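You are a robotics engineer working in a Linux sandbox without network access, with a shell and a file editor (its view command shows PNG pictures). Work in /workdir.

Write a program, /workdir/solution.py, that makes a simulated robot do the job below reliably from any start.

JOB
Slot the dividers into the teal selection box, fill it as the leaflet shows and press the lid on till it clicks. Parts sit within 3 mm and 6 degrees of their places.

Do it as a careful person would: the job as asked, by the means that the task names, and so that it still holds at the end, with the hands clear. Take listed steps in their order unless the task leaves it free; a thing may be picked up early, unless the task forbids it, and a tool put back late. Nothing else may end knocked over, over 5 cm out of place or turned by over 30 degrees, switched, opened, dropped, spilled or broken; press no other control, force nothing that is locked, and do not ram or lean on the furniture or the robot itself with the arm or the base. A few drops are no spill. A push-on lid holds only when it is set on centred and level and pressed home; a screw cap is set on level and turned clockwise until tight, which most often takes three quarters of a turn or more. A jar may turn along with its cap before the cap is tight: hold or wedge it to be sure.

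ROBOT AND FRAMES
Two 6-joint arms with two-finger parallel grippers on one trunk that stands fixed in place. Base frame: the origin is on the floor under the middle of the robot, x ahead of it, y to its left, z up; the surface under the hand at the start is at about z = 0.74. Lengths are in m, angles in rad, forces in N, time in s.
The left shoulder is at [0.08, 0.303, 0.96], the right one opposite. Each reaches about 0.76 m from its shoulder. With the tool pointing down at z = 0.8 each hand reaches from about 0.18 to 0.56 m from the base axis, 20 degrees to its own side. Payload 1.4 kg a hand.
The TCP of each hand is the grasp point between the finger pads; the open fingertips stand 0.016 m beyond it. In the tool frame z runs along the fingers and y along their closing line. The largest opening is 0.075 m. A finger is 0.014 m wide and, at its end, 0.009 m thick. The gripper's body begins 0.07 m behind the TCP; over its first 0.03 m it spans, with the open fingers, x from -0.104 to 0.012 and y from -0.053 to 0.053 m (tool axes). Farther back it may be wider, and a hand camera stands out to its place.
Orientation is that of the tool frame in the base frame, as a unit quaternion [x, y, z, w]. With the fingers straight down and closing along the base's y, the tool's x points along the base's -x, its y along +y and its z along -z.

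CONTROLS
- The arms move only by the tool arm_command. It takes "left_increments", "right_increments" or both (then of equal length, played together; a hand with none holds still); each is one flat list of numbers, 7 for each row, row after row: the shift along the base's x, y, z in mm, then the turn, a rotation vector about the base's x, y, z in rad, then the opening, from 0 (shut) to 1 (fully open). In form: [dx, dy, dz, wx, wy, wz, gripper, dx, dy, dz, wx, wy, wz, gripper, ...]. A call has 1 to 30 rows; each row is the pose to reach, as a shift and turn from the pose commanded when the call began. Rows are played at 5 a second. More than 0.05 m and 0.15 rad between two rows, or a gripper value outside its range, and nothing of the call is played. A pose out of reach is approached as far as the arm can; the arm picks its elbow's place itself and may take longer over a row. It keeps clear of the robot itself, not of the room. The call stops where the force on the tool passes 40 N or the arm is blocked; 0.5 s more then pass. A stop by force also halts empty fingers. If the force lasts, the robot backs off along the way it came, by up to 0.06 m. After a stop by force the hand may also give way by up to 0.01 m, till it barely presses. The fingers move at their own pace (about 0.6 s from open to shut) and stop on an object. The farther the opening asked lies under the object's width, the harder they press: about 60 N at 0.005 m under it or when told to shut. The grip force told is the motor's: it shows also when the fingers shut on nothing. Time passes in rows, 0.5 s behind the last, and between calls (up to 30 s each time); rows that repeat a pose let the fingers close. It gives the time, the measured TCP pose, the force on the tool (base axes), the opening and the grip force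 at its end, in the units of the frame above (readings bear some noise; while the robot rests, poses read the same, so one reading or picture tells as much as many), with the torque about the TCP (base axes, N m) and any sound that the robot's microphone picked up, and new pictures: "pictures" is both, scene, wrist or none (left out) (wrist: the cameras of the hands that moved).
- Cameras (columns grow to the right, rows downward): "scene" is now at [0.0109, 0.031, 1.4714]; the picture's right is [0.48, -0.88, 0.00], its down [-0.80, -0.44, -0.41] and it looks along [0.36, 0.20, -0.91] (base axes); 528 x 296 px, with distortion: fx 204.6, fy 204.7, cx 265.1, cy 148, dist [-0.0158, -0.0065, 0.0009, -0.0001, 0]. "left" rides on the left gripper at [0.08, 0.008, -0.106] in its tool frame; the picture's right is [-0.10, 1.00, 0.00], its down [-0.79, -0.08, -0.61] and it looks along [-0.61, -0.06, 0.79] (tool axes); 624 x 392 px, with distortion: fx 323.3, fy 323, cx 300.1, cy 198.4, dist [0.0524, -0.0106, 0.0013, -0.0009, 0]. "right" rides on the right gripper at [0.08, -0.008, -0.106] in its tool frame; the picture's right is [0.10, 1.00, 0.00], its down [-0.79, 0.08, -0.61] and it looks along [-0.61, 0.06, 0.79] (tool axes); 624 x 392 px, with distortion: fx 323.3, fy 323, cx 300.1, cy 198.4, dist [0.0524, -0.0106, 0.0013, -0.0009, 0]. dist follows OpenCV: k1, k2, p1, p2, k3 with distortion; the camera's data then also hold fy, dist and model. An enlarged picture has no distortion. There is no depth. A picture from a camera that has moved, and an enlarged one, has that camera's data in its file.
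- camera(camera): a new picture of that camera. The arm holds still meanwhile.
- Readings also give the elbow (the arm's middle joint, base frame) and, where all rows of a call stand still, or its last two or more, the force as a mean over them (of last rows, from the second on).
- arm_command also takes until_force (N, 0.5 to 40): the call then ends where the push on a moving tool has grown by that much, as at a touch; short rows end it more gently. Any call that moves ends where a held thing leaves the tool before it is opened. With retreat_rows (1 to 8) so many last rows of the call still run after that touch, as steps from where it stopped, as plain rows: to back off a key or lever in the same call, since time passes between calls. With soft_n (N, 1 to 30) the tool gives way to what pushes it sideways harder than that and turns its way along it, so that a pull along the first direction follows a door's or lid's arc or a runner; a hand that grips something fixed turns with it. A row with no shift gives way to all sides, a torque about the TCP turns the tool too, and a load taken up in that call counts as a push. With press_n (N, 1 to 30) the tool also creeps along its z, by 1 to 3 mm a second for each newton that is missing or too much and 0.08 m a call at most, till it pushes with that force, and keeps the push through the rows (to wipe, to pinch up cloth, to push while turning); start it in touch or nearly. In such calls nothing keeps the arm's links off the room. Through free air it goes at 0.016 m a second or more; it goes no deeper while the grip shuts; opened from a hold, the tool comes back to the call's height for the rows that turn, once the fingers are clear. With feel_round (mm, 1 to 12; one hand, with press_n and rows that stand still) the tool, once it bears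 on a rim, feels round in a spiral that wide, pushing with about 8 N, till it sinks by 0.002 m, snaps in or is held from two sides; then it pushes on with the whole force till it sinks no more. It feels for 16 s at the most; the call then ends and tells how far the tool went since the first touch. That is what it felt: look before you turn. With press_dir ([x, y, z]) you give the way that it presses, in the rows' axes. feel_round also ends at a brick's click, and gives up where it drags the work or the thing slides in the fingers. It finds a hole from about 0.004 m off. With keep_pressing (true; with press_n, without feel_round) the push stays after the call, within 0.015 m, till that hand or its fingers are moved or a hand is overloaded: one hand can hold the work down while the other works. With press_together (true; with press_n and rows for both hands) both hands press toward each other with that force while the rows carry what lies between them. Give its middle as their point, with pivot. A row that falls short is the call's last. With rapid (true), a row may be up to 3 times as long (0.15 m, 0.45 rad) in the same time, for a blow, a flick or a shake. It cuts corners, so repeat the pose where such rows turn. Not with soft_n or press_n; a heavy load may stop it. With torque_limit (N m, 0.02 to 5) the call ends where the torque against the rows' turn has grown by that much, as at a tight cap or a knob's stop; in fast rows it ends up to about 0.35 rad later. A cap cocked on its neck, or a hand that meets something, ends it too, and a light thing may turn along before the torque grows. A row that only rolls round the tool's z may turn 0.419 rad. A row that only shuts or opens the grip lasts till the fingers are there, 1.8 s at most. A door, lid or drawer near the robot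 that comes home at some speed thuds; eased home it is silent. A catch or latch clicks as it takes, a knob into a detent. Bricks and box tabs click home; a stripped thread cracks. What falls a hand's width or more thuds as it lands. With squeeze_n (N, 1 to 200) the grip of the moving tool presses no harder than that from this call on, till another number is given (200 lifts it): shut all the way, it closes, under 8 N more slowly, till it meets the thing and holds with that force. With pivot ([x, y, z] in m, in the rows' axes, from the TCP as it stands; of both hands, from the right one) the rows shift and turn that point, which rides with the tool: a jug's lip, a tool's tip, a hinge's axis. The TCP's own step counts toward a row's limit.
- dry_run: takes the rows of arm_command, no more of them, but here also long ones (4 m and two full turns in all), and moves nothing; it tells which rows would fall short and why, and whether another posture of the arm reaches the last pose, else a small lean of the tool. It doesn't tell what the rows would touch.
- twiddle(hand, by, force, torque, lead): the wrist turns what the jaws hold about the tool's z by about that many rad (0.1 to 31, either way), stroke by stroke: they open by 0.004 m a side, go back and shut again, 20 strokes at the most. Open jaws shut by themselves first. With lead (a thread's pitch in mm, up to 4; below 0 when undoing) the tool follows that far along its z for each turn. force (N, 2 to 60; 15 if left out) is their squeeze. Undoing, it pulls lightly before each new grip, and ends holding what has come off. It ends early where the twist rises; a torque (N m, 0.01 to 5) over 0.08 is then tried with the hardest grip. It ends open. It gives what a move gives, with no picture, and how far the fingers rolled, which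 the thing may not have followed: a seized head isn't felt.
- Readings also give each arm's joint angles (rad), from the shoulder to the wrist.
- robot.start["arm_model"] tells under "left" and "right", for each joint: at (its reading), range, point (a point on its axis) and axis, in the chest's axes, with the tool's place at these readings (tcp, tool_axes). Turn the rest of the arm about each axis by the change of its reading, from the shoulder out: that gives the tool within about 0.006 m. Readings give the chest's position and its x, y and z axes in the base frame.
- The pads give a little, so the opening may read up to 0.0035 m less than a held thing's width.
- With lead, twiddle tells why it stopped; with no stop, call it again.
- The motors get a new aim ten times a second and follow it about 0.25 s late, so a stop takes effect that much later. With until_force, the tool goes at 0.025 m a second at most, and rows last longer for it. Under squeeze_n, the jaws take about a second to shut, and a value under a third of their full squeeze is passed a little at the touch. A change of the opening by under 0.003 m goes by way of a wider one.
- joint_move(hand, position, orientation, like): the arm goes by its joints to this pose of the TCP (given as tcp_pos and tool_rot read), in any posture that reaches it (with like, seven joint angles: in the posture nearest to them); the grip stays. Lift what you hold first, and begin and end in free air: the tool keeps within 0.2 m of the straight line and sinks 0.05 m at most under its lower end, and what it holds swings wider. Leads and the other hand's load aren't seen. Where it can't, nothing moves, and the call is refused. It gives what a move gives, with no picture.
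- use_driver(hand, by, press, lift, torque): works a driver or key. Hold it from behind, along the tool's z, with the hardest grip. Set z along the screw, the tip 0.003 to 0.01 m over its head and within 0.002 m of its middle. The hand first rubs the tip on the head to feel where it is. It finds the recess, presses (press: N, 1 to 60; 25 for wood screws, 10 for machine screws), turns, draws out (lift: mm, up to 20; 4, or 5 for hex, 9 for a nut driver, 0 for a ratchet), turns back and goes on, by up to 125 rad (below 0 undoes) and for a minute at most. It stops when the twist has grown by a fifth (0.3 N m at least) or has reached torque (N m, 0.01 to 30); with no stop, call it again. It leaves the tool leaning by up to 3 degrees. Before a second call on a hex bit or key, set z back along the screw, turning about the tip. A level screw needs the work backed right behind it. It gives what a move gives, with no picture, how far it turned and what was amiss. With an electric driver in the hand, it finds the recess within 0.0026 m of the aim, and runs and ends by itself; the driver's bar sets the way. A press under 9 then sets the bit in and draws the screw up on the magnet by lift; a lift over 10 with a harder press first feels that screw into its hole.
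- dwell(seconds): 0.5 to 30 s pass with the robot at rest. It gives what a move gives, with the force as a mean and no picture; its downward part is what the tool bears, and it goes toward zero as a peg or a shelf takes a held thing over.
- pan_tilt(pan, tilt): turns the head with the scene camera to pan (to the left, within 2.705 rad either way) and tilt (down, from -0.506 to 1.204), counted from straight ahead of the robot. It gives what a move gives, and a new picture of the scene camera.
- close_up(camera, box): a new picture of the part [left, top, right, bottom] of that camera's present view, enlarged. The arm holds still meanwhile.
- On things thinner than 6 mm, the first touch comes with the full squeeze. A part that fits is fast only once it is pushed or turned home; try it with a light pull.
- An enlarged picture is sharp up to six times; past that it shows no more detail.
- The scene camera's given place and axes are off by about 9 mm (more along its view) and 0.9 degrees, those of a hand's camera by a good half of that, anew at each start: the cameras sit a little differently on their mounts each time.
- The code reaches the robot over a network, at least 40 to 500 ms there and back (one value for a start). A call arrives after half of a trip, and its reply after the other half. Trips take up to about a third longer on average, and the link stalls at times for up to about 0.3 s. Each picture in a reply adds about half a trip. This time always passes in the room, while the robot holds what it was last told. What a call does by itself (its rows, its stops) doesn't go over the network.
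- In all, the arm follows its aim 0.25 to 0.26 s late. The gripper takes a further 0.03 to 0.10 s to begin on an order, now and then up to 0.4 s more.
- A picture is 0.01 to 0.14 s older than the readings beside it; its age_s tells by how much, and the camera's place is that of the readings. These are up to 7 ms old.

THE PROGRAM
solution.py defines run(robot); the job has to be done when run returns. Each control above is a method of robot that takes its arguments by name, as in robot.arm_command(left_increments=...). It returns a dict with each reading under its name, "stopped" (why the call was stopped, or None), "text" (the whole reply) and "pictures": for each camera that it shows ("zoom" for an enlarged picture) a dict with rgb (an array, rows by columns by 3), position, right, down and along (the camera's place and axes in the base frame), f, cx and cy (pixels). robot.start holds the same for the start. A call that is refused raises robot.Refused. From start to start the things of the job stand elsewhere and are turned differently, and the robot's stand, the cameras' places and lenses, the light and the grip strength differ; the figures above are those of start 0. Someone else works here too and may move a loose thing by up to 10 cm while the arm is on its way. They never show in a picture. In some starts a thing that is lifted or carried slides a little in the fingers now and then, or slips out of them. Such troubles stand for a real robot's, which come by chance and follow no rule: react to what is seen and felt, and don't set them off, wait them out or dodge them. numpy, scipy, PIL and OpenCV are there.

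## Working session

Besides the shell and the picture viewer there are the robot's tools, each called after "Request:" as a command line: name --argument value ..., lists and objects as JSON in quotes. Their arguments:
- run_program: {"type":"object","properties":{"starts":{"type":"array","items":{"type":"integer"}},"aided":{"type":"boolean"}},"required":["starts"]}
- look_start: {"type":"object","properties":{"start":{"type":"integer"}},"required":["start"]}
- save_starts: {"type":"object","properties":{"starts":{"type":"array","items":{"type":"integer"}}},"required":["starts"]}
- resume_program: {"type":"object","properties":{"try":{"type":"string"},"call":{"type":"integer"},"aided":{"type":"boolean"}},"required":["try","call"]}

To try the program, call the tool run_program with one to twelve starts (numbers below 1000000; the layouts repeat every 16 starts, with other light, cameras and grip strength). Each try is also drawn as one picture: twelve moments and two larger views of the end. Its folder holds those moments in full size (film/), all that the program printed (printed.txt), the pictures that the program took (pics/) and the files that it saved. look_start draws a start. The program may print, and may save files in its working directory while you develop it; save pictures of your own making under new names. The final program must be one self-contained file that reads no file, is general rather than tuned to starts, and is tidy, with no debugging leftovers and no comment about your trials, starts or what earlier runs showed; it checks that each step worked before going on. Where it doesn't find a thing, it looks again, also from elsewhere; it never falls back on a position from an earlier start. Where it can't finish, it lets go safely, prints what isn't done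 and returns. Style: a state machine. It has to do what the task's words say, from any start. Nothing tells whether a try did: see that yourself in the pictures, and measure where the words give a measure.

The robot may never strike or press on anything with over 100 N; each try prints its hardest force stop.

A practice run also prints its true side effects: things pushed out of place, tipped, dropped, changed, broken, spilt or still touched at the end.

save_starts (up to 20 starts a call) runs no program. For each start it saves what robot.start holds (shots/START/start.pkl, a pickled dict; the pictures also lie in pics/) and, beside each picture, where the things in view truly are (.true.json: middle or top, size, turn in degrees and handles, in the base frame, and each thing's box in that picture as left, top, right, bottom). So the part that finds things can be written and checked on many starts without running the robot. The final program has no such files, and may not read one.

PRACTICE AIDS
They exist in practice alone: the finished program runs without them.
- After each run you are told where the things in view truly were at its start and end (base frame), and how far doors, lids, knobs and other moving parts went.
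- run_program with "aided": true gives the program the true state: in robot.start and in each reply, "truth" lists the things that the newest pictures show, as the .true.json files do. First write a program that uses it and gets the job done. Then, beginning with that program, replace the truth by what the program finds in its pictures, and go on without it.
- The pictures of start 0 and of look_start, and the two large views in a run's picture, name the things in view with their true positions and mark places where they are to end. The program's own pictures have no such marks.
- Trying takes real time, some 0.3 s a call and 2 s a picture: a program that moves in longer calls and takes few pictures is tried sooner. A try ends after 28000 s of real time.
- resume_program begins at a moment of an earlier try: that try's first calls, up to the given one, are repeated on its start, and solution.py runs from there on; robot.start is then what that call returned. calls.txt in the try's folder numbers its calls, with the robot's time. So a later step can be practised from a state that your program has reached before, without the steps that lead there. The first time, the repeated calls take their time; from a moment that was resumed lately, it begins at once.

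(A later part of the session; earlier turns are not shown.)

```bash
cd /workdir && cat s/c_parts.py s/c2_find.py
```

```text
# ---------------------------------------------------------------- the parts and the fingers

TABLE = 0.74
SIDES = np.array([X, Y, -X, -Y])

# The box's frame lies in the middle of its rim, at the rim's top.
BOX_TOP = TABLE + 45 * MM
BOX_HALF, RIM_RADIUS, BOX_DEPTH = 81 * MM, 1.5 * MM, 35.5 * MM
SLOT, CELL = 26 * MM, 52.3 * MM
DIVIDER = np.array([155, 3, 22]) * MM
BROWNIE, BROWNIE_HEIGHT = 40 * MM, 30 * MM
LID_HALF = 84.3 * MM
RACK_TOP, RACKED_TOP, TRAYED_TOP = TABLE + 12 * MM, TABLE + 30 * MM, TABLE + 33.5 * MM

# A finger's edges in the tool's frame (mm); y counts outward from its pad.
FINGER_FRONT = 6.0
FINGER_OUTER = np.array([[-36, -24, -14, -6, -2, 2, 8, 14], [17.2, 12.27, 8.0, 5.81, 5.32, 4.58, 3.53, 2.48]])
FINGER_BACK = np.array([[-40, -30, -20, -10, 0, 8, 15], [-65.9, -51.4, -38.1, -29.5, -19.9, -12.9, -7.0],
                        [1.68, 2.39, 0.94, 0.43, -0.31, -0.42, -0.31]])
FINGER_TIP = 16 * MM
FULL_OPENING = 75 * MM


def finger_edges(opening):
    edges = []
    for side in (-1, 1):
        z = np.linspace(13, -35, 25)
        outer = np.c_[np.full(25, FINGER_FRONT), side * np.interp(z, *FINGER_OUTER), z]
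        z = np.linspace(13, -39, 18)
        back = np.c_[np.interp(z, *FINGER_BACK[:2]), side * np.interp(z, *FINGER_BACK[::2]), z]
        pad = side * Y * opening / 2
        for points, outward in ((outer, side * Y), (back, -side * Y)):
            edges.append(Edge(points * MM + pad, unit(np.gradient(points, axis=0)), outward, least=6))
        tip = np.array([FINGER_FRONT * MM, side * MM, FINGER_TIP]) + pad
        edges.append(Edge(np.tile(tip, (4, 1)), Y, Z, least=6))
    return edges


def box_edges(eye):
    """The rim's outline against what is not teal, and the light line round the floor."""
    edges = []
    for normal in SIDES:
        along = np.cross(Z, normal)
        s = np.linspace(-72, 72, 37)[:, None] * MM
        axis = normal * (BOX_HALF - RIM_RADIUS) - Z * RIM_RADIUS
        outward = unit(np.cross(axis - eye, along))
        outward *= np.sign(outward @ normal)
        beyond = eye @ normal - (BOX_HALF - RIM_RADIUS)
        if beyond < -4 * MM:
            edges.append(Edge(axis + outward * RIM_RADIUS + s * along, along, outward, TEAL))
        elif beyond > 4 * MM:
            edges.append(Edge(axis - outward * RIM_RADIUS + s * along, along, -outward, TEAL * 0 + Y))
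        if beyond < -20 * MM:
            floor = normal * 77.1 * MM - Z * 34.5 * MM + s[np.abs(np.abs(s[:, 0]) - SLOT) > 9 * MM] * along
            at_rim = floor + (eye - floor) * (-floor[:, 2:] / (eye[2] - floor[:, 2:]))
            edges.append(Edge(floor[np.abs(at_rim[:, :2]).max(1) < 76 * MM], along, normal, X, 0.8, line=True))
    return edges


def aim_at_box(view, T):
    """Turn the box's expected pose T in the camera's frame till it covers the teal patch."""
    corners = np.array([[x, y, z] for x in (-1, 1) for y in (-1, 1) for z in (-0.4, 0)]) * BOX_HALF
    outline = np.concatenate([np.linspace(a, b, 9) for a in corners for b in corners])
    step, pad = 4, 18
    small = view.size // step
    shape = np.zeros(small[::-1] + 2 * pad, np.float32)
    cv2.fillConvexPoly(shape, cv2.convexHull(np.round(view.project(apply(T, outline)) / step + pad).astype(np.int32)), 1)
    teal = np.where(view.rgb @ TEAL > 0.12 * view.rgb[..., 1] + 3, 1.0, -1.0) * (view.hidden == 0)
    teal = cv2.resize(teal.astype(np.float32), tuple(small.tolist()), interpolation=cv2.INTER_AREA)
    best = cv2.minMaxLoc(cv2.matchTemplate(shape, teal, cv2.TM_CCORR))[3]
    du, dv = (pad - np.array(best)) * step / view.focal
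    return frame(R=turn([-dv, du, 0])) @ T


def circle(radius, z, angles, centre=(0, 0), **looks):
    out = np.c_[np.cos(angles), np.sin(angles), 0 * angles]
    return Edge(out * radius + [*centre, z], np.cross(Z, out), out, **looks)


def brownie_edges(eye, kind, width=BROWNIE, boxed=False):
    """The top's far edges, the layers of the near sides and the dots; `width` is that along y."""
    edges = []
    for normal in SIDES:
        along = np.cross(Z, normal)
        s = np.linspace(-16, 16, 13)[:, None] * MM * along
        beyond = eye @ normal - BROWNIE / 2
        if beyond > 0.11 * eye[2]:
            edges += [Edge(normal * BROWNIE / 2 - Z * depth + s, along, -Z) for depth in kind.layers[:1 if boxed else 2]]
        elif beyond < 0.025 * eye[2]:
            axis = normal * (BROWNIE / 2 - 1.1 * MM) - Z * 1.1 * MM
            outward = unit(np.cross(axis - eye, along))
            outward *= np.sign(outward @ normal)
            edges.append(Edge(axis + outward * 1.1 * MM + s, along, outward, least=1.5))
    angles = np.linspace(0, 2 * np.pi, 8 if len(kind.dots) > 1 else 20, endpoint=False)
    edges += [circle(kind.dot_radius, 0.2 * MM, angles, dot, tone=-LIGHT) for dot in kind.dots]
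    for edge in edges:
        edge.points = edge.points * [1, width / BROWNIE, 1]
    return edges


def divider_edges(eye, kind, racked=False):
    """The top's edges, and the lower edge and the ends where the eye sees the side."""
    s = np.linspace(-72, 72, 37)[:, None] * MM
    whole = s[np.abs(np.abs(s[:, 0]) - SLOT) > 5 * MM]
    half, near = DIVIDER / 2, Y * np.sign(eye[1])
    side_on = abs(eye[1]) > 0.2 * eye[2] and not racked
    edges = [Edge(whole * X - near * half[1], X, -near, LIGHT, 4)]
    if side_on:
        edges.append(Edge(whole * X + near * half[1] - Z * DIVIDER[2], X, -Z, LIGHT, 4))
    else:
        edges.append(Edge(whole * X + near * half[1], X, near, LIGHT, 4))
    for end in (X, -X):
        facing = eye @ end > half[0]
        if side_on:
            corner = end * half[0] + near * half[1] * (-1 if facing else 1)
            edges.append(Edge(corner - Z * np.linspace(5, 17, 7)[:, None] * MM, Z, end, LIGHT, 4, span=0))
        else:
            corner = end * (half[0] - MM) - Z * (DIVIDER[2] - MM if facing else MM)
            edges.append(Edge(np.tile(corner, (4, 1)), Y, end, LIGHT, 3, span=0))
    return edges


def lid_edges(eye, kind=None):
    """The faint outline of the clear lid, and that of its knob."""
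    edges = []
    for normal in SIDES:
        along = np.cross(Z, normal)
        beyond = eye @ normal - LID_HALF
        if abs(beyond) > 5 * MM:
            points = normal * LID_HALF - Z * (32.8 if beyond > 0 else 21.4) * MM
            edges.append(Edge(points + np.linspace(-74, 74, 25)[:, None] * MM * along, along, normal, LIGHT, 0.5, span=4.5))
    return edges + knob_edges(eye)


def knob_edges(eye):
    heading = np.arctan2(eye[1], eye[0])
    return [circle(13.55 * MM, -0.4 * MM, heading + np.pi + np.linspace(-1.6, 1.6, 19), tone=TEAL),
            circle(13.85 * MM, -21 * MM, heading + np.linspace(-1.1, 1.1, 13), tone=TEAL)]


class Kind:
    """A kind of part, with how it is seen and gripped. A part's frame lies in the middle of its top."""

    def __init__(self, name, edges, size, turns, depth, wide, parted, squeeze, **looks):
        self.name, self.edges, self.size = name, edges, np.array(size)
        self.turns = [level(0, 2 * np.pi * i / turns) for i in range(turns)]
        self.depth, self.wide, self.parted = (length * MM for length in (depth, wide, parted))
        self.squeeze = squeeze
        self.__dict__.update(looks)
        self.corners = np.array([[x, y, z] for x in (-0.5, 0.5) for y in (-0.5, 0.5) for z in (0, -1)]) * self.size

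    def model(self, **options):
        return lambda eye: self.edges(eye, self, **options)

    def hand_on(self, pitch, depth=None):
        """The tool's pose, in the part's frame, for a grip that leans by `pitch`."""
        T = hand_down(0, 0, pitch)
        T[:3, 3] = Z * (6 * MM * abs(np.sin(pitch)) - (depth or self.depth)) - T[:3, :3] @ [-2 * MM, 0, FINGER_TIP]
        return T

    def nearest(self, pose, other):
        """The one among a part's like poses that is turned most nearly as another pose."""
        return max((pose @ T for T in self.turns), key=lambda T: T[:3, 0] @ other[:3, 0])


def divider(name):
    return Kind(name, divider_edges, DIVIDER, 2, depth=9, wide=22, parted=18, squeeze=20)


def brownie(name, layers, dot_radius, dots=((0, 0),)):
    return Kind(name, brownie_edges, (BROWNIE, BROWNIE, BROWNIE_HEIGHT), 4, depth=9, wide=55, parted=46, squeeze=2.5,
                layers=np.array(layers) * MM, dot_radius=dot_radius * MM, dots=np.array(dots) * MM)


NOTCH_UP, NOTCH_DOWN = divider("notch-up divider"), divider("notch-down divider")
RASPBERRY = brownie("raspberry brownie", (4.5, 28.9), 5.95)
TOFFEE = brownie("toffee brownie", (6.4, 21), 8.95)
PISTACHIO = brownie("pistachio blondie", (0.9, 28.9), 2.8, [(x, y) for x in (-9, 9) for y in (-9, 9)])
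LID = Kind("lid", lid_edges, (2 * LID_HALF, 2 * LID_HALF, 33 * MM), 4, depth=16, wide=45, parted=45, squeeze=40)
DIVIDERS, BROWNIES = (NOTCH_UP, NOTCH_DOWN), (RASPBERRY, TOFFEE, PISTACHIO)


class Part:
    def __init__(self, kind, pose):
        self.kind, self.pose = kind, pose

    def distance(self, pose):
        return np.linalg.norm(self.pose[:2, 3] - pose[:2, 3])


def in_cells(kind, *cells):
    return [Part(kind, level([i * CELL, j * CELL, BROWNIE_HEIGHT - BOX_DEPTH])) for i, j in cells]


# The leaflet's steps, as places in the box's frame.
DIVIDER_TOP = -13 * MM
LEAFLET = [*(Part(NOTCH_UP, level([x, 0, DIVIDER_TOP], np.pi / 2)) for x in (SLOT, -SLOT)),
           *(Part(NOTCH_DOWN, level([0, y, DIVIDER_TOP])) for y in (SLOT, -SLOT)),
           *in_cells(RASPBERRY, (0, 0)),
           *in_cells(TOFFEE, (0, -1), (1, 0), (-1, 0), (0, 1)),
           *in_cells(PISTACHIO, (1, -1), (-1, -1), (1, 1), (-1, 1)),
           Part(LID, level(Z * 24.5 * MM))]


# ---------------------------------------------------------------- finding things

class Plan:
    """The tints of some views, laid flat onto a level plane."""

    STEP = 1.5 * MM

    def __init__(self, views, height, low, high):
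        self.views = views
        x, y = (np.arange(a, b, self.STEP) for a, b in zip(low, high))
        self.points = np.stack(np.broadcast_arrays(x[:, None], y, height), -1)
        tints, nearest = np.zeros(self.points.shape, np.float32), np.zeros(self.points.shape[:2])
        for view in views:
            uv = view.pixels(self.points).astype(np.float32)
            inward = self.inward(view, uv)
            better = inward > nearest
            tints[better] = cv2.remap(view.tints, uv[..., 0], uv[..., 1], cv2.INTER_LINEAR)[better]
            nearest[better] = inward[better]
        self.red, self.yellow, self.light = np.moveaxis(tints, 2, 0)
        self.seen = nearest > 0

    @staticmethod
    def inward(view, uv):
        return np.min(np.minimum(uv, view.size - uv), -1) * view.shows(uv)

    def best_view(self, point):
        return max(self.views, key=lambda view: self.inward(view, view.pixels(point)))

    def covers(self, part):
        cells = np.round((apply(part.pose, part.kind.corners * [1, 1, 0])[:, :2] - self.points[0, 0, :2]) / self.STEP).astype(int)
        return np.all((cells >= 0) & (cells < self.seen.shape)) and self.seen[tuple(cells.T)].all()

    def mean(self, values, outer, inner=0.0):
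        """The mean of the seen values in a ring round each point."""
        radius = np.hypot(*np.meshgrid(*[steps_to(outer, self.STEP)] * 2))
        ring = ((radius <= outer) & (radius >= inner)).astype(np.float32)
        total, weight = (cv2.filter2D(np.float32(v * self.seen), -1, ring) for v in (values, 1))
        return total / np.maximum(weight, 0.6 * ring.sum())

    def peaks(self, score, least, apart, most):
        tops = np.argwhere((score > least) & (score >= maximum_filter(score, 5)))
        found = []
        for top in sorted(map(tuple, tops), key=lambda top: -score[top]):
            if all(np.linalg.norm(self.points[top] - other) > apart for other in found):
                found.append(self.points[top])
        return found[:most]


def ramp(values, start, full):
    return np.clip((values - start) / (full - start), 0, 1)


ROUGH = spread([3 * MM] * 2, 2 * MM, [0.01] * 2, 0.06)


def confirm(view, model, pose, least, *ranges):
    """Search for a model round a pose in the world and fit it. Returns its pose, or None."""
    guess = search(view, inverse(view.pose) @ pose, model, *ranges)
    fit = Fit(view, model, guess, ROUGH, reaches=(4, 2.5, 2))
    dbg("confirm", pose[:3, 3] * 1000, (view.pose @ fit.T)[:3, 3] * 1000, "share %.2f n %d" % (fit.share, fit.count), lvl=3)  #DBG
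    if fit.share < least or fit.count < 20:
        return None
    found = view.pose @ fit.T
    return level(found[:3, 3], yaw_of(found))


def is_iced(view, pose):
    """Whether the border of a brownie's top is of one hue."""
    border = np.concatenate([normal * 15 * MM + steps_to(14 * MM, 2 * MM)[:, None] * np.cross(Z, normal) for normal in SIDES])
    tints = view.tints_at(apply(pose, border))
    return len(tints) > 30 and np.ptp(np.percentile(tints[:, :2], [10, 90], axis=0), axis=0).max() < 0.17


def find_brownies(plan, known):
    pink = ramp(plan.red, 0.1, 0.25) * ramp(plan.yellow - 0.15 * plan.red, 0.08, -0.02)
    orange = ramp(plan.red, 0.04, 0.13) * ramp(plan.yellow, -0.03, 0.04)
    dark_dot = ramp(plan.mean(plan.light, 17 * MM, 11 * MM) - plan.mean(plan.light, 7 * MM), -0.05, 0.15)
    green = plan.yellow - 1.5 * plan.red
    specks = ramp(plan.mean(green, 2.2 * MM) - plan.mean(green, 7 * MM, 4.5 * MM), 0.06, 0.25)
    pale = ramp(np.abs(plan.red), 0.2, 0.1)
    fours = []
    for yaw in np.arange(0, np.pi / 2, 0.13):
        shifts = [np.round(apply(level(0, yaw), [*dot, 0])[:2] / plan.STEP).astype(int) for dot in PISTACHIO.dots]
        fours.append(np.mean(np.sort([np.roll(specks, shift, (0, 1)) for shift in shifts], 0)[:3], 0))
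    scores = {RASPBERRY: plan.mean(pink, 21 * MM),
              TOFFEE: plan.mean(orange, 20 * MM, 11 * MM) * dark_dot * (1 - 0.5 * plan.mean(orange, 7 * MM)),
              PISTACHIO: cv2.blur(np.max(fours, 0), (2, 2)) * plan.mean(pale, 18 * MM)}
    plan.scores = scores  #DBG
    leads = [(part.kind, part.pose[:3, 3]) for part in known if part.kind in BROWNIES and plan.covers(part)]
    leads += [(kind, point) for kind, score in scores.items() for point in plan.peaks(score, 0.4, 20 * MM, 12)]
    near, found = steps_to(9 * MM, 1.5 * MM), []
    for kind, point in leads:
        if any(part.distance(level(point)) < 30 * MM for part in found):
            continue
        view, start = plan.best_view(point), level([*point[:2], TRAYED_TOP])
        pose = confirm(view, kind.model(), start, 0.7, (0, near), (1, near), (5, np.arange(0, np.pi / 2, 0.13)))
        if pose is not None and (is_iced(view, pose) or confirm(view, kind.model(), pose, 0.85) is not None):
            found.append(Part(kind, pose))
    return found


def is_wood(red, yellow):
    return (red > 0.13) & (yellow > 0.17)


def racked_kind(view, pose):
    """The kind of a divider, by the two dark gaps in its top; None if it isn't cream amid wood."""
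    beside = view.tints_at(apply(pose, [[x, y, -0.018] for x in steps_to(0.036, 0.006) for y in steps_to(0.018, 0.006)]))
    top = apply(pose, steps_to(40 * MM, 0.5 * MM)[:, None] * X)
    tints = view.tints_at(top)
    if len(tints) < len(top) or abs(np.median(tints[:, 0])) > 0.12 or np.mean(is_wood(*beside.T[:2])) < 0.25:
        return None
    dips = np.median(tints[:, 2]) - gaussian_filter1d(tints[:, 2], 1.5)
    gap = int(round(2 * SLOT / (0.5 * MM)))
    dbg("notch", pose[:3, 3] * 1000, "%.2f" % np.minimum(dips[:-gap], dips[gap:]).max(), lvl=3)  #DBG
    return NOTCH_UP if np.minimum(dips[:-gap], dips[gap:]).max() > 0.12 else NOTCH_DOWN


def find_dividers(plan, known):
    """The dividers that stand in the wooden rack."""
    wood = np.uint8(is_wood(plan.red, plan.yellow))
    wood = cv2.morphologyEx(wood, cv2.MORPH_OPEN, np.ones((2, 2)))
    wood = cv2.morphologyEx(wood, cv2.MORPH_CLOSE, cv2.getStructuringElement(cv2.MORPH_ELLIPSE, (15, 15)))
    model = NOTCH_UP.model(racked=True)
    for outline in cv2.findContours(wood, cv2.RETR_EXTERNAL, cv2.CHAIN_APPROX_NONE)[0]:
        (column, row), sides, angle = cv2.minAreaRect(outline)
        if not (55 * MM < min(sides) * plan.STEP and max(sides) * plan.STEP < 165 * MM):
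            continue
        middle = plan.points[int(row), int(column)]
        view, found = plan.best_view(middle), []
        middle = view.pose[:3, 3] + (middle - view.pose[:3, 3]) * (view.pose[2, 3] - RACK_TOP) / (view.pose[2, 3] - middle[2])
        for yaw in (-np.radians(angle), np.pi / 2 - np.radians(angle)):
            for across in steps_to(66 * MM, 22 * MM):
                start = level([*middle[:2], RACKED_TOP], yaw) @ frame(Y * across)
                pose = confirm(view, model, start, 0.55, (0, steps_to(12 * MM, 3 * MM)),
                               (1, steps_to(12 * MM, MM)), (5, steps_to(0.12, 0.02)))
                if pose is not None and all(abs((inverse(other) @ pose)[1, 3]) > 20 * MM for other in found):
                    found.append(pose)
            if found:
                break
        for pose in found:
            kind = racked_kind(view, pose)
            if kind is not None:
                yield Part(kind, pose)


def find_lid(plan, known):
    teal = ramp(plan.red, -0.12, -0.25)
    score = plan.mean(teal, 14 * MM) - 2 * plan.mean(teal, 50 * MM, 35 * MM)
    near = steps_to(10 * MM, 1.5 * MM)
    for point in plan.peaks(score, 0.5, 30 * MM, 3):
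        view = plan.best_view(point)
        knob = confirm(view, knob_edges, level(point), 0.65, (0, near), (1, near))
        if knob is not None:
            turned = search(view, inverse(view.pose) @ knob, lid_edges, (5, np.arange(0, np.pi / 2, 0.012)))
            yield Part(LID, level(knob[:3, 3], yaw_of(view.pose @ turned)))


def spot_box(plan):
    """The rough pose of the large teal patch, or None."""
    teal = ramp(plan.red, -0.1, -0.22)
    for point in plan.peaks(plan.mean(teal, 90 * MM), 0.4, 0.1, 1):
        patch = np.uint8((teal > 0.5) & (np.linalg.norm(plan.points - point, axis=2) < 0.135))
        outline = max(cv2.findContours(patch, cv2.RETR_EXTERNAL, cv2.CHAIN_APPROX_NONE)[0], key=len)
        return level(point, wrap(-np.radians(cv2.minAreaRect(outline)[2]), np.pi / 2))
    return None
```

```bash
cd /workdir && cat s/d_arm.py s/y_dbg.py
```

```text
# ---------------------------------------------------------------- the arms

JOINTS = [0, 1, 3, 4, 5, 6]
FRICTION = np.array([8.5, 26, 23, 24, 20, 15]) * 1e-3
BACKLASH = np.array([3, 1, 0, 2, 3, 1.6]) * 1e-3
WANDER = 2.5e-3
PLATE_EDGE, PLATE_TOP = 0.17, 0.853


class Halted(Exception):
    """The robot stopped a move before its end."""


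def hand_parts(opening):
    """Points that outline the fingers, the gripper's body, the wrist and the camera, in the tool's frame."""
    def block(xs, ys, zs):
        return np.array([[x, y, z] for x in xs for y in ys for z in zs]) * MM

    half = opening / 2 / MM
    fingers = [np.concatenate([block((7, -8 - 0.9 * (16 - z)), (side * half, side * (half + 3 + 0.38 * (16 - z))), [z])
                               for z in range(16, -71, -8)]) for side in (-1, 1)]
    body = min(half + 35, 53)
    return fingers + [block((12, -104), (-body, body), (-75, -105)), block((-6, -82), (-36, 36), (-105, -230)),
                      block((66, 108), (-26, 26), (-94, -138)), np.r_[block([88], (-16, 16), [-120]), block([0], (-16, 16), [-200])]]


class Chain:
    """An arm's kinematics as the motors read them."""

    def __init__(self, start, side):
        model, chest = start["arm_model"][side], np.array(start["chest position"])
        self.home = np.array(model["at"])[JOINTS]
        self.points = np.array(model["point"])[JOINTS] + chest
        self.axes = unit(np.array(model["axis"], float)[JOINTS])
        self.limits = np.array(model["range"])[JOINTS]
        self.tool = frame(model["tcp"] + chest, Rotation.from_matrix(np.array(model["tool_axes"]).T).as_matrix())

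    def forward(self, q):
        """The tool's pose and its Jacobian."""
        R, p, axes, points = np.eye(3), np.zeros(3), [], []
        for axis, point, angle in zip(self.axes, self.points, q - self.home):
            axes.append(R @ axis)
            points.append(R @ point + p)
            R = R @ turn(axis * angle)
            p = points[-1] - R @ point
        T = frame(p, R) @ self.tool
        return T, np.vstack([np.cross(axes, T[:3, 3] - points).T, np.transpose(axes)])

    def seed(self, T):
        heading = np.arctan2(*(T[1::-1, 3] - self.points[0, 1::-1]))
        return np.array([heading, 1.0, 1.2, 0.9, np.pi / 2, wrap(heading - np.arctan2(-T[0, 1], T[1, 1]))])

    def solve(self, T, q=None):
        q = self.seed(T) if q is None else q.copy()
        for _ in range(25):
            F, J = self.forward(q)
            miss = np.r_[T[:3, 3] - F[:3, 3], turn_vector(T[:3, :3] @ F[:3, :3].T)]
            if np.abs(miss).max() < 1e-5:
                break
            step = np.linalg.solve(J.T @ J + 1e-5 * np.eye(6), J.T @ miss)
            q += step * min(1, 0.4 / np.abs(step).max())
        return np.r_[q[:5], wrap(q[5])]


class Arm:
    """One arm. A Kalman filter, fed by the hand's camera, tells where the tool truly is for a
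    reading. Moves lead each joint by its friction and droop, which are learnt on the way."""

    def __init__(self, robot, side):
        self.robot, self.side = robot, side
        self.chain = Chain(robot.start, side)
        self.leads = np.array([-FRICTION, FRICTION])
        self.read(robot.start)
        self.aim = None
        self.opening = FULL_OPENING
        self.sense = np.zeros(6)
        read_tool = frame(robot.start[side + "_tcp_pos"], Rotation.from_quat(robot.start[side + "_tool_rot"]).as_matrix())
        self.mount = inverse(read_tool) @ View(robot.start["pictures"][side]).pose
        # Errors: joint zeros, their passing part, backlash, droop, the arm's foot and the tool.
        self.errors = np.r_[np.zeros(12), -BACKLASH, np.zeros(18)]
        self.doubt = spread([0.03] * 6, [WANDER] * 6, [0.0015] * 6, [0.03] * 6,
                            [0.015] * 3, [0.025] * 3, [0.002] * 3, [0.01] * 3)
        self.last_look = self.q

    def read(self, reply):
        self.q = np.array(reply[self.side + "_joint angles"])[JOINTS]
        self.width = reply[self.side + "_grip_width"]
        self.force = np.array(reply[self.side + "_contact_force"])

    # -- where the tool truly is

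    def model(self, q, sense):
        """The tool's true pose at a reading, and its derivative by the errors."""
        lever = self.chain.forward(q)[1][2]
        terms = np.hstack([np.eye(6), np.eye(6), np.diag(sense), np.diag(lever)])
        T, J = self.chain.forward(q + terms @ self.errors[:24])
        foot = self.chain.points[0]
        T = frame(foot) @ from_twist(self.errors[24:30]) @ frame(-foot) @ T @ from_twist(self.errors[30:])
        by_foot = np.eye(6)
        by_foot[:3, 3:] = -skew(T[:3, 3] - foot)
        return T, np.hstack([J @ terms, by_foot, np.kron(np.eye(2), T[:3, :3])])

    @property
    def pose(self):
        return self.model(self.q, self.sense)[0]

    def joints_for(self, T, sense=np.zeros(6), q=None, rounds=3):
        q = self.chain.solve(T) if q is None else q
        for _ in range(rounds):
            q = self.chain.solve(T @ inverse(self.model(q, sense)[0]) @ self.chain.forward(q)[0], q)
        return q

    def intrusion(self, q, opening):
        """How far the hand would reach into the plate that carries the arms."""
        points = apply(self.chain.forward(q)[0], np.concatenate(hand_parts(opening)))
        return np.max(PLATE_EDGE - points[points[:, 2] < PLATE_TOP, 0], initial=0.0)

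    def strain(self, T, opening=FULL_OPENING):
        """A cost for a pose, which grows as the elbow stretches and is infinite out of reach."""
        q = self.joints_for(T, rounds=1)
        slack = np.min([q - self.chain.limits[:, 0], self.chain.limits[:, 1] - q])
        miss = np.abs(to_twist(inverse(T) @ self.model(q, np.zeros(6))[0])).max()
        if miss > 0.015 or slack < 0.06 or q[2] < 0.7 or self.intrusion(q, opening) > 0:
            return np.inf
        return 1.2 * max(0.0, 1.15 - q[2]) + 3 * max(0.0, 0.9 - q[2])

    def reaches(self, T, opening=FULL_OPENING):
        return self.strain(T, opening) < np.inf

    # -- seeing

    def look(self):
        view = View(self.robot.camera(camera=self.side)["pictures"][self.side])
        view.reading = (self.q, self.sense.copy())
        view.pose = self.pose @ self.mount
        self.hide_hand(view, self.width)
        return view

    def hide_hand(self, view, width):
        view.hidden[:] = 0
        eye = inverse(self.mount)
        edges = finger_edges(width)
        for finger in (edges[:3], edges[3:]):
            points = np.concatenate([edge.points for edge in finger])
            inner = np.c_[np.full(2, FINGER_FRONT * MM), np.full(2, points[-1, 1]), [FINGER_TIP, -0.05]]
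            base = [FINGER_FRONT * MM, points[-1, 1] + np.sign(points[-1, 1]) * 34 * MM, -0.07]
            for part in (points[points[:, 2] > -0.008], np.r_[points[points[:, 2] < 0.0], [base]]):
                view.hide(apply(eye, np.r_[part, inner]), 4)
        view.hidden[int(0.8 * view.size[1]):] = 1

    def hide_in(self, view):
        """Mark this hand in another camera's view."""
        for points in hand_parts(self.width):
            view.hide(apply(inverse(view.pose) @ self.pose, points), 2)

    def find_mount(self, views):
        """Place the camera on the hand by the open fingers' outline in the mean of some pictures."""
        mean = View({**views[0].picture, "rgb": np.mean([view.rgb for view in views], 0)})
        mean.hidden[int(0.79 * mean.size[1]):] = 1
        edges = finger_edges(FULL_OPENING)
        points = np.concatenate([e.points for e in edges])
        side = np.concatenate([e.outward[:, 1] for e in edges])
        slope = cv2.Sobel(cv2.GaussianBlur(mean.rgb.mean(2), (0, 0), 2), cv2.CV_32F, 1, 0)
        shifts = np.stack(np.meshgrid(*[np.arange(-10, 10.1, 1.0) * MM] * 3), -1).reshape(-1, 3)
        eye = inverse(self.mount)
        uv = mean.project(apply(eye, points + shifts[:, None]))
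        votes = np.clip(map_coordinates(slope, [uv[..., 1], uv[..., 0]], order=0, mode="nearest") * side, -20, 60)
        guess = eye @ frame(shifts[np.argmax(votes.sum(1))])
        doubt = spread([5 * MM] * 3, [0.008] * 3)
        fit = Fit(mean, lambda _: edges, eye, doubt, guess, (6, 4, 2.5, 2))
        dbg("mount", self.side, fit.shift * 1000, "share %.2f" % fit.share)  #DBG
        if fit.share > 0.5:
            self.mount = inverse(fit.T)
        return fit.share > 0.5

    def measure(self, view, pose, model, free, guess=None, reaches=(8, 4, 2.5, 2), least=0.5):
        """Fit a thing that is expected at `pose`, give or take the covariance `free`.
        A good fit also corrects the arm's errors. Returns the thing's pose, or None."""
        q, sense = view.reading
        fade = np.ones(36)
        fade[6:12] = np.exp(-np.linalg.norm(q - self.last_look) / 0.3)
        self.errors, self.last_look = self.errors * fade, q
        self.doubt = self.doubt * np.outer(fade, fade) + np.diag(1 - fade ** 2) * WANDER ** 2
        tool, H = self.model(q, sense)
        carry = np.eye(6)
        carry[:3, 3:] = -skew(pose[:3, 3] - tool[:3, 3])
        H = np.kron(np.eye(2), pose[:3, :3].T) @ carry @ H
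        doubt = H @ self.doubt @ H.T + free + spread([0.15 * MM] * 3, [0.0015] * 3)
        eye = inverse(tool @ self.mount)
        start = None if guess is None else eye @ guess
        fit = self.last_fit = Fit(view, model, eye @ pose, doubt, start, reaches)
        if fit.share < least or fit.surprise > 8:
            return None
        gain = self.doubt @ H.T @ np.linalg.inv(doubt)
        self.errors = self.errors - gain @ fit.shift
        self.doubt = self.doubt - gain @ (doubt - fit.doubt) @ gain.T
        view.pose = self.model(q, sense)[0] @ self.mount
        return pose @ from_twist(free @ np.linalg.solve(doubt, fit.shift))

    # -- moving

    def resync(self):
        """Command the pose that is read, so that the commanded pose is known again."""
        self.aim = self.chain.forward(self.q)[0]
        try:
            self.read(self.robot.joint_move(hand=self.side, position=self.aim[:3, 3].tolist(), like=np.insert(self.q, 2, 0).tolist(),
                                            orientation=Rotation.from_matrix(self.aim[:3, :3]).as_quat().tolist()))
        except self.robot.Refused as e:
            dbg("resync refused", e)  #DBG
            pass

    def play(self, aims, opening=None, **options):
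        """Play joint aims, one a row. Returns the last reply."""
        if opening is not None:
            self.opening = opening
        if self.aim is None:
            self.resync()
        poses = [self.chain.forward(q)[0] for q in aims]
        rows, last = [], self.aim
        for T in poses:
            shift, spin = T[:3, 3] - last[:3, 3], turn_vector(T[:3, :3] @ last[:3, :3].T)
            parts = int(max(np.linalg.norm(shift) / 0.048, np.linalg.norm(spin) / 0.145)) + 1
            rows += [frame(last[:3, 3] + shift * k, turn(spin * k) @ last[:3, :3]) for k in np.arange(1, parts + 1) / parts]
            last = T
        for first in range(0, len(rows), 30):
            batch = rows[first:first + 30]
            numbers = [np.r_[(T[:3, 3] - self.aim[:3, 3]) / MM, turn_vector(T[:3, :3] @ self.aim[:3, :3].T),
                             np.clip(self.opening / FULL_OPENING, 0, 1)] for T in batch]
            reply = self.robot.arm_command(**{self.side + "_increments": np.ravel(numbers).tolist()},
                                           pictures="none", **options)
            self.read(reply)
            self.aim = batch[-1]
            dbg_reply(self, reply)  #DBG
            if reply["stopped"] or "approached as far" in reply["text"]:
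                self.aim = None
                raise Halted(reply["stopped"] or "out of reach")
        return reply

    def lead(self, sense):
        """By how much the aims must lead the readings for the joints to slide in a sense."""
        return self.leads.mean(0) + sense * np.ptp(self.leads, axis=0) / 2

    def follow(self, path, rate, hold=1, **options):
        """Make the joints follow a path of readings; learn at a rate from where they end."""
        path = np.array(path)
        steps = gaussian_filter1d(np.diff(np.r_[[self.q], path], axis=0), 0.8, axis=0, mode="nearest")
        senses = np.clip(steps * len(path) / 0.002, -1, 1)
        for sense in senses:
            self.sense = np.where(np.abs(sense) > 0.9, np.sign(sense), self.sense)
        aims = list(path + self.lead(senses))
        reply = self.play(aims + aims[-1:] * hold, **options)
        nominal = np.array([-FRICTION, FRICTION])
        self.leads += rate * (path[-1] - self.q) * (senses[-1] * [[-1], [1]] > 0.9)
        self.leads = nominal + np.clip(self.leads - nominal, -0.9 * FRICTION, 0.9 * FRICTION)
        dbg("follow", self.side, (self.q - path[-1]) * 1000, "leads", np.round(self.leads * 1000).astype(int).tolist(), lvl=3)  #DBG
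        return reply

    def go(self, T, pace=0.03, **options):
        """Move to a true pose, to within a few millimetres. The joints turn evenly, and so does the height change."""
        goal = self.joints_for(T)
        ends = [self.chain.forward(q)[0] for q in (self.q, goal)]
        count = int(max(np.linalg.norm(ends[1][:3, 3] - ends[0][:3, 3]), np.abs(goal - self.q).max() / 3) / pace) + 2
        path = []
        for part in np.arange(1, count + 1) / count:
            part = (part + np.sin(np.pi * part / 2) ** 2) / 2
            q = self.q + (goal - self.q) * part
            between = self.chain.forward(q)[0]
            between[2, 3] = ends[0][2, 3] + (ends[1][2, 3] - ends[0][2, 3]) * part
            path.append(self.chain.solve(between, q))
        return self.follow(path, 0.3, **options)

    def line(self, T, pace=0.003, rate=0.6, **options):
        """Move the tool slowly along a straight line to a true pose."""
        start = self.pose
        gap = to_twist(inverse(start) @ T)
        count = int(max(np.linalg.norm(gap[:3]), 0.1 * np.linalg.norm(gap[3:])) / pace) + 2
        change = self.joints_for(T, self.sense, self.q) - self.q
        sense = np.where(np.abs(change) > 0.004, np.sign(change), self.sense)
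        path, q = [], self.q
        for part in np.arange(1, count + 1) / count:
            q = self.joints_for(start @ from_twist(gap * part), sense, q, rounds=2)
            path.append(q)
        return self.follow(path, rate, **options)

    def trim(self, T, within=0.5 * MM):
        """Take up a small miss in x, y and heading with the wrist, whose joints slip in the finest steps."""
        for attempt in range(6):
            pose, J = self.model(self.q, self.sense)
            miss = np.r_[(T - pose)[:2, 3], turn_vector(T[:3, :3] @ pose[:3, :3].T)[2]]
            dbg("trim", miss * 1000, lvl=3)  #DBG
            if np.linalg.norm(miss * [1, 1, 0.07]) < within * (1 + attempt / 5):
                break
            step = np.r_[0, 0, 0, np.linalg.solve(J[np.ix_([0, 1, 5], [3, 4, 5])], miss)]
            sense = np.where(np.abs(step) > 0.0015, np.sign(step), self.sense)
            step = (step - self.errors[12:18] * (sense - self.sense)) * (np.abs(step) > 0.0015)
            self.follow([self.q + np.sign(step) * np.maximum(0.85 * np.abs(step), 0.002)], 0.7, hold=2)

    def grip(self, opening, rows=4, **options):
        """Work the fingers, or press, with the joints at ease."""
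        return self.play([self.q + self.lead(0)] * rows, opening, **options)

import pickle, os, time
np.set_printoptions(precision=1, suppress=True, linewidth=200)
DBG = dict(level=0, n=0, draw=True, call=0, log=[])
def dbg(*a, lvl=1):
    s = ' '.join(str(x) for x in a)
    with open('dbg.txt', 'a') as f: f.write('%d %s\n' % (DBG['call'], s))
    if lvl <= DBG['level']: print(DBG['call'], s)
def dbg_reply(arm, r):
    extra = [l for l in r['text'].split('\n') if not l.startswith(('left_', 'right_', 'chest', 'head', 'clock', 'left joints', 'right joints', 'truth'))]
    if extra or r['stopped']: dbg('  !', r['stopped'], extra)
def dbg_fit(view, fit, model):
    if not DBG['draw']: return
    im = np.clip(view.rgb[..., ::-1], 0, 255).astype(np.uint8).copy()
    im[view.hidden > 0] = im[view.hidden > 0] * 0.8 + np.array([0, 0, 20])
    im = cv2.resize(im, None, fx=2, fy=2, interpolation=cv2.INTER_CUBIC)
    for e in model(inverse(fit.T)[:3, 3]):
        if not len(e.points): continue
        for p in view.project(apply(fit.T, e.points)):
            cv2.circle(im, tuple(np.round(p * 2 + 0.5).astype(int).tolist()), 1, (0, 0, 255), -1)
        P, h, a, n = trace(view, fit.T, e, 2)
        m = np.abs(np.sum((view.project(apply(fit.T, P)) - h) * a, 1)) < 1
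        for p in h[m]:
            cv2.circle(im, tuple(np.round(p * 2 + 0.5).astype(int).tolist()), 1, (0, 255, 0), -1)
    DBG['n'] += 1
    cv2.putText(im, 'share %.2f n %d' % (fit.share, fit.count), (5, 760), 0, 0.8, (0, 255, 255), 2)
    cv2.imwrite('fit%03d_%03d.jpg' % (DBG['call'], DBG['n']), im, [cv2.IMWRITE_JPEG_QUALITY, 80])
def dbg_keep(tag, **k):
    DBG['log'].append((DBG['call'], tag, pickle.loads(pickle.dumps(k))))
class Counted:
    def __init__(s, r): s._r = r; s.truth = {}
    def __getattr__(s, n):
        f = getattr(s._r, n)
        if not callable(f) or isinstance(f, type): return f
        def g(**k):
            DBG['call'] += 1
            r = f(**k); s.last = r
            return r
        return g
def dbg_save():
    pickle.dump(DBG['log'], open('keep.pkl', 'wb'))
def dbg_state(job):
    d = dict(job.__dict__); d.pop('robot'); d['move'] = None; d['scene'] = (job.scene.picture, job.scene.pose)
    d['arms'] = [{k: v for k, v in a.__dict__.items() if k not in ('robot', 'chain', 'last_fit')} | {'chain': a.chain.__dict__} for a in job.arms]
    d['busy'] = job.busy and job.busy.side
    d['loose'] = [(p.kind.name, p.pose) for p in job.loose]; d['placed'] = [LEAFLET.index(p) for p in job.placed]
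    pickle.dump(d, open('state%03d.pkl' % DBG['call'], 'wb'))
def dbg_resume(robot, path):
    d = pickle.load(open(path, 'rb')); job = Job.__new__(Job); job.__dict__.update(d); job.robot = robot; job.arms = []
    for a in d['arms']:
        arm = Arm.__new__(Arm); arm.__dict__.update(a); arm.robot = robot; arm.chain = Chain.__new__(Chain); arm.chain.__dict__.update(a['chain']); arm.aim = None
        job.arms.append(arm)
    r = robot.dwell(seconds=0.5)
    for arm in job.arms: arm.read(r)
    job.busy = next((a for a in job.arms if a.side == d['busy']), None)
    job.scene = View(d['scene'][0]); job.scene.pose = d['scene'][1]
    kinds = {p.kind.name: p.kind for p in LEAFLET}
    job.loose = [Part(kinds[n], T) for n, T in d['loose']]; job.placed = [LEAFLET[i] for i in d['placed']]
    return job
```

```bash
cd /workdir && sed -n 1,290p s/e_job.py
```

```text
# ---------------------------------------------------------------- planning a move

HOVER = 25 * MM


class Move:
    """How one arm is to take a part to a place. `hold` is the part's pose in the tool's frame;
    `pick` and `place` are the part's poses, turned so that the fingers close along their y."""

    def __init__(self, arm, part, pick, place, pitch, short):
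        self.arm, self.part, self.kind = arm, part, part.kind
        self.pick, self.place, self.pitch, self.short = pick, place, pitch, short
        self.hold = inverse(part.kind.hand_on(pitch))
        self.warp, self.match = np.eye(4), 1.0
        self.draw = 0.0

    def hand_at(self, pose):
        return pose @ inverse(self.hold)

    @property
    def held(self):
        return self.arm.pose @ self.hold

    @property
    def looks(self):
        return self.kind.model(racked=True) if self.kind in DIVIDERS else self.kind.model()

    @property
    def held_looks(self):
        return self.kind.model(width=self.arm.width + MM) if self.kind in BROWNIES else self.kind.model()

    @property
    def gripped(self):
        low, high = (1, 5) if self.kind in DIVIDERS else (24, 44) if self.kind in BROWNIES else (20, 31)
        return low * MM < self.arm.width < high * MM


def crowding(kind, pick, others):
    """How far the open fingers come within 6 mm of other brownies."""
    tips = apply(pick, [[x, y, 0] for x in (-0.02, -0.007, 0.007) for y in np.array([-1, 1]) * (kind.wide / 2 + 4 * MM)])
    gaps = [np.abs(apply(inverse(other.pose), tips)[:, :2]).max(1).min() - BROWNIE / 2 for other in others if other.kind in BROWNIES]
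    return max(0.0, 6 * MM - min(gaps, default=1.0))


def short_of(kind, place, box):
    """How far above its place a part is let go, so that the fingertips stay out of narrow gaps."""
    if kind not in BROWNIES:
        return 0.0
    by_wall = np.abs(apply(inverse(box) @ place, [Y * BROWNIE / 2, -Y * BROWNIE / 2])[:, :2]).max() > 65 * MM
    tips = 3 * MM if by_wall else DIVIDER_TOP + 4 * MM
    return tips + kind.depth - (inverse(box) @ place)[2, 3]


def plan_move(arms, parts, loose, place, box):
    """The easiest way to bring one of some parts to a place, or None. The first arm is preferred."""
    kind, best = parts[0].kind, (np.inf, None)
    for pitch in np.arange(0, 0.75, 0.1):
        hand = kind.hand_on(pitch)
        for rank, arm in enumerate(arms):
            def strain(pose, opening):
                low = arm.strain(pose @ hand, opening)
                return low if low == np.inf else max(low, arm.strain(raised(pose @ hand, 0.055), opening))

            basis = pitch + 2 * max(0.0, pitch - 0.35) + 0.25 * rank
            if basis + 30 * min(short_of(kind, place @ T, box) for T in kind.turns) >= best[0]:
                continue
            places = [(short_of(kind, place @ T, box), place @ T) for T in kind.turns]
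            places = [(30 * short + strain(raised(T, short), kind.parted), short, T) for short, T in places]
            least = basis + min(cost for cost, _, _ in places)
            for part in parts:
                others = [other for other in loose if other is not part]
                for pick in (part.pose @ T for T in kind.turns):
                    cost = 100 * crowding(kind, pick, others) + 0.1 * part.distance(box)
                    if least + cost < best[0]:
                        cost += basis + strain(pick, kind.wide)
                        for place_cost, short, T in places:
                            total = cost + place_cost + 0.03 * abs(wrap(yaw_of(T) - yaw_of(pick)))
                            if total < best[0]:
                                best = (total, Move(arm, part, pick, T, pitch, short))
    return best[1]


def plan_draw(arms, loose, box):
    """A move that draws the rack away from the robot, if a divider stands too near it to be taken."""
    racked = sorted((part for part in loose if part.kind in DIVIDERS), key=lambda part: part.pose[0, 3])
    if not racked:
        return None
    arm = min(arms, key=lambda arm: abs(arm.chain.points[0, 1] - racked[0].pose[1, 3]))
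    grips = [racked[0].pose @ T @ racked[0].kind.hand_on(0) for T in racked[0].kind.turns]
    need = max(arm.intrusion(arm.joints_for(T), racked[0].kind.wide) for T in grips)
    for part in racked[1:] if need > 0 else []:
        move = plan_move([arm], [part], loose, frame(X * min(need + 5 * MM, 42 * MM)) @ part.pose, box)
        if move is not None:
            move.draw = move.place[0, 3] - move.pick[0, 3]
            return move
    return None


# ---------------------------------------------------------------- the job

WORK_AREA = np.array([0.15, -0.56]), np.array([0.68, 0.58])
BOX_PLAY = spread([0.4 * MM] * 2, 0.1 * MM, [0.001] * 2, 0.003)
ON_TABLE = spread([3 * MM] * 2, 1.0 * MM, [0.01] * 2, 0.05)
IN_FINGERS = spread(3 * MM, 0.5 * MM, 3 * MM, 0.015, 0.08, 0.03)
MOST_TRIES = 6


class Job:
    """The state machine. Each state is a method that returns the next state, or None at the end."""

    def __init__(self, robot):
        self.robot = robot
        self.arms = [Arm(robot, side) for side in ("left", "right")]
        self.busy = None
        self.anchor = self.box = self.scene = self.scene_fix = None
        self.loose, self.placed = [], []
        self.move = None
        self.drawn = False
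        self.tries = Counter()

    def run(self, state):
        while state is not None:
            dbg("--", state.__name__, lvl=2)  #DBG
            try:
                state = state()
            except Halted as e:
                dbg("HALTED in", state.__name__, e)  #DBG
                state = self.recover

    # -- helpers

    @property
    def goal(self):
        return next((place for place in LEAFLET if place not in self.placed), None)

    def again(self, what, most):
        """Count a try at something for the present place; whether there may be another."""
        self.tries[what] += 1
        return self.tries[what] <= most

    def park(self, arm):
        if arm.pose[2, 3] < 0.86:
            arm.line(raised(arm.pose, 0.87 - arm.pose[2, 3]), 0.015, 0, hold=0)
        arm.go(hand_down([0.3, 0.45 if arm.side == "left" else -0.45, 1.1], 0, 0.5), 0.04)
        if self.busy is arm:
            self.busy = None

    def engage(self, arm):
        """Let one arm have the table to itself."""
        if self.busy not in (None, arm):
            self.park(self.busy)
        self.busy = arm

    def release(self, opening=None):
        move, arm = self.move, self.move.arm
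        arm.grip(opening or move.kind.parted, 4)
        arm.line(raised(arm.pose, 0.045), 0.008, 0, hold=0)
        arm.aim = None

    def zoom(self, point, times):
        half = self.scene.size / times / 2
        middle = np.clip(self.scene.pixels(point), half, self.scene.size - half)
        box = np.round(np.r_[middle - half, middle + half]).astype(int).tolist()
        view = View(self.robot.close_up(camera="scene", box=box)["pictures"]["zoom"])
        view.pose = self.scene_fix @ view.pose
        return view

    def hide_contents(self, view, but=None):
        for place in self.placed:
            if place is not but and place.kind is not LID:
                view.hide(apply(inverse(view.pose) @ self.box @ place.pose, place.kind.corners), 2)

    def sight_box(self, arm, view, held=None, least=0.4):
        """Fit the box in a hand's view, which tells where that hand is. Returns whether it was seen."""
        bare = view.hidden.copy()
        self.hide_contents(view)
        if held is not None:
            view.hide(apply(inverse(arm.mount) @ held.hold, held.kind.corners), 4)
        box = arm.measure(view, self.anchor, box_edges, BOX_PLAY, least=least)
        if box is None:
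            guess = view.pose @ aim_at_box(view, inverse(view.pose) @ self.anchor)
            box = arm.measure(view, self.anchor, box_edges, BOX_PLAY, guess, (20, 12, 6, 4, 2.5, 2), least)
        view.hidden = bare
        dbg("box", arm.side, arm.last_fit.shift * 1000, "share %.2f n %d s %.1f" % (arm.last_fit.share, arm.last_fit.count, arm.last_fit.surprise), lvl=2 if box is not None else 1)  #DBG
        if box is not None:
            self.box = box
        return box is not None

    def head_on_box(self):
        """An enlarged view of the box from the head, placed by the box's edges."""
        view = self.zoom(self.box[:3, 3] + Z * 0.005, 4.5)
        for arm in self.arms:
            arm.hide_in(view)
        bare = view.hidden.copy()
        self.hide_contents(view)
        fit = Fit(view, box_edges, inverse(view.pose) @ self.box, spread([0.7 * MM] * 3, [0.003] * 3), reaches=(4, 2.5, 2))
        if fit.share > 0.4:
            view.pose = self.box @ inverse(fit.T)
        dbg("head box", fit.shift * 1000, "share %.2f" % fit.share, lvl=2)  #DBG
        view.hidden = bare
        return view

    def take_stock(self, views, low, high, kinds):
        """Replace what is known of the loose parts in the part of the table that some views show."""
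        plan = Plan(views, TRAYED_TOP, np.maximum(low, WORK_AREA[0]), np.minimum(high, WORK_AREA[1]))
        finders = {find_brownies: BROWNIES, find_dividers: DIVIDERS, find_lid: [LID]}
        wanted = [place.kind for place in LEAFLET if place not in self.placed and place.kind in kinds]
        for finder, its_kinds in finders.items():
            if any(kind in wanted for kind in its_kinds):
                found = [part for part in finder(plan, self.loose) if part.distance(self.box) > BOX_HALF * 1.2]
                dbg("found", [(p.kind.name[:7], np.round(p.pose[:3, 3] * 1000).astype(int).tolist()) for p in found], lvl=2)  #DBG
                self.loose = found + [part for part in self.loose if part.kind not in its_kinds or not (
                    plan.covers(part) or any(part.distance(new.pose) < 15 * MM for new in found))]

    # -- states: getting to know the table

    def find_box(self):
        for arm in self.arms:
            self.park(arm)
        for pan, tilt in ((0, 1.1), (0.3, 1.0), (-0.3, 1.0)):
            self.scene = View(self.robot.pan_tilt(pan=pan, tilt=tilt)["pictures"]["scene"])
            self.scene_fix = np.eye(4)
            rough = spot_box(Plan([self.scene], BOX_TOP, *WORK_AREA))
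            if rough is None:
                continue
            view = self.zoom(rough[:3, 3], 4)
            expected = inverse(view.pose) @ rough
            guesses = [aim_at_box(view, frame(k * expected[:3, 3]) @ expected) for k in steps_to(0.06, 0.02)]
            fit = max((Fit(view, box_edges, expected, spread([20 * MM] * 3, [0.015] * 2, 0.05), guess) for guess in guesses),
                      key=lambda fit: fit.share)
            dbg("scene box", fit.shift * 1000, "share %.2f" % fit.share)  #DBG
            if fit.share > 0.7:
                seen = view.pose @ fit.T
                self.anchor = self.box = level([*seen[:2, 3], BOX_TOP], yaw_of(seen))
                self.scene_fix = self.box @ inverse(seen)
                self.scene.pose = self.scene_fix @ self.scene.pose
                return self.calibrate
        return self.give_up

    def calibrate(self):
        """Let each hand see the box from several sides, to learn the errors of its arm and its camera."""
        for arm in self.arms:
            self.engage(arm)
            inward = 1 if arm.side == "right" else -1
            views = []
            for yaw, pitch, back, aside, up in ((20, 0, 0, 0, 100), (-25, 12, 30, -30, 70), (0, 0, -20, 30, 55),
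                                                (50, 20, 40, 0, 90), (90, 0, 0, 30, 55), (100, 15, 30, -30, 100)):
                for lean in range(0, 45, 5):
                    T = hand_down(self.box[:3, 3] + Z * up * MM, inward * np.radians(yaw), np.radians(pitch + lean))
                    T[:2, 3] += (unit(T[:2, 0]) * (back + 2 * lean) + T[:2, 1] * aside * inward) * MM
                    if arm.reaches(T):
                        arm.go(T, opening=FULL_OPENING)
                        views.append(arm.look())
                        break
            arm.find_mount(views)
            for view in views:
                arm.hide_hand(view, FULL_OPENING)
                view.pose = arm.model(*view.reading)[0] @ arm.mount
                guess = view.pose @ aim_at_box(view, inverse(view.pose) @ self.anchor)
                seen = arm.measure(view, self.anchor, box_edges, BOX_PLAY / 10, guess, (20, 12, 6, 4, 2.5, 2))
                dbg("cal", arm.side, arm.last_fit.shift * 1000, "share %.2f s %.1f" % (arm.last_fit.share, arm.last_fit.surprise), lvl=2 if seen is not None else 1)  #DBG
        return self.survey

    def survey(self):
        if self.busy is not None:
            self.park(self.busy)
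        views = [self.zoom([x, y, TABLE], 4) for x in (0.29, 0.53) for y in (-0.32, 0.02, 0.38)]
        self.loose = []
        self.take_stock(views, *WORK_AREA, (*DIVIDERS, *BROWNIES, LID))
        dbg("survey", [p.kind.name[:7] for p in self.loose])  #DBG
        return self.choose

    # -- states: fetching a part

    def choose(self):
        goal = self.goal
        dbg_state(self)  #DBG
        if goal is None:
            return self.finish
        if goal.kind is LID and self.again("audit", 1):  #DBG
            self.park(self.busy)  #DBG
            view = self.head_on_box()  #DBG
            for place in self.placed[4:]:  #DBG
                fit = Fit(view, place.kind.model(boxed=True), inverse(view.pose) @ self.box @ place.pose, spread([3 * MM] * 2, 0.3 * MM, [0.003] * 2, 0.06))  #DBG
                dbg("audit", place.kind.name[:7], place.pose[:2, 3] * 1000, fit.shift * 1000, "share %.2f" % fit.share)  #DBG
        if not self.again("choose", 3 * MOST_TRIES):
            return self.give_up
        parts = [part for part in self.loose if part.kind is goal.kind]
        arms = self.arms if goal.kind in BROWNIES else self.arms[::-1]
        self.move = None if self.drawn else plan_draw(arms, self.loose, self.box)
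```

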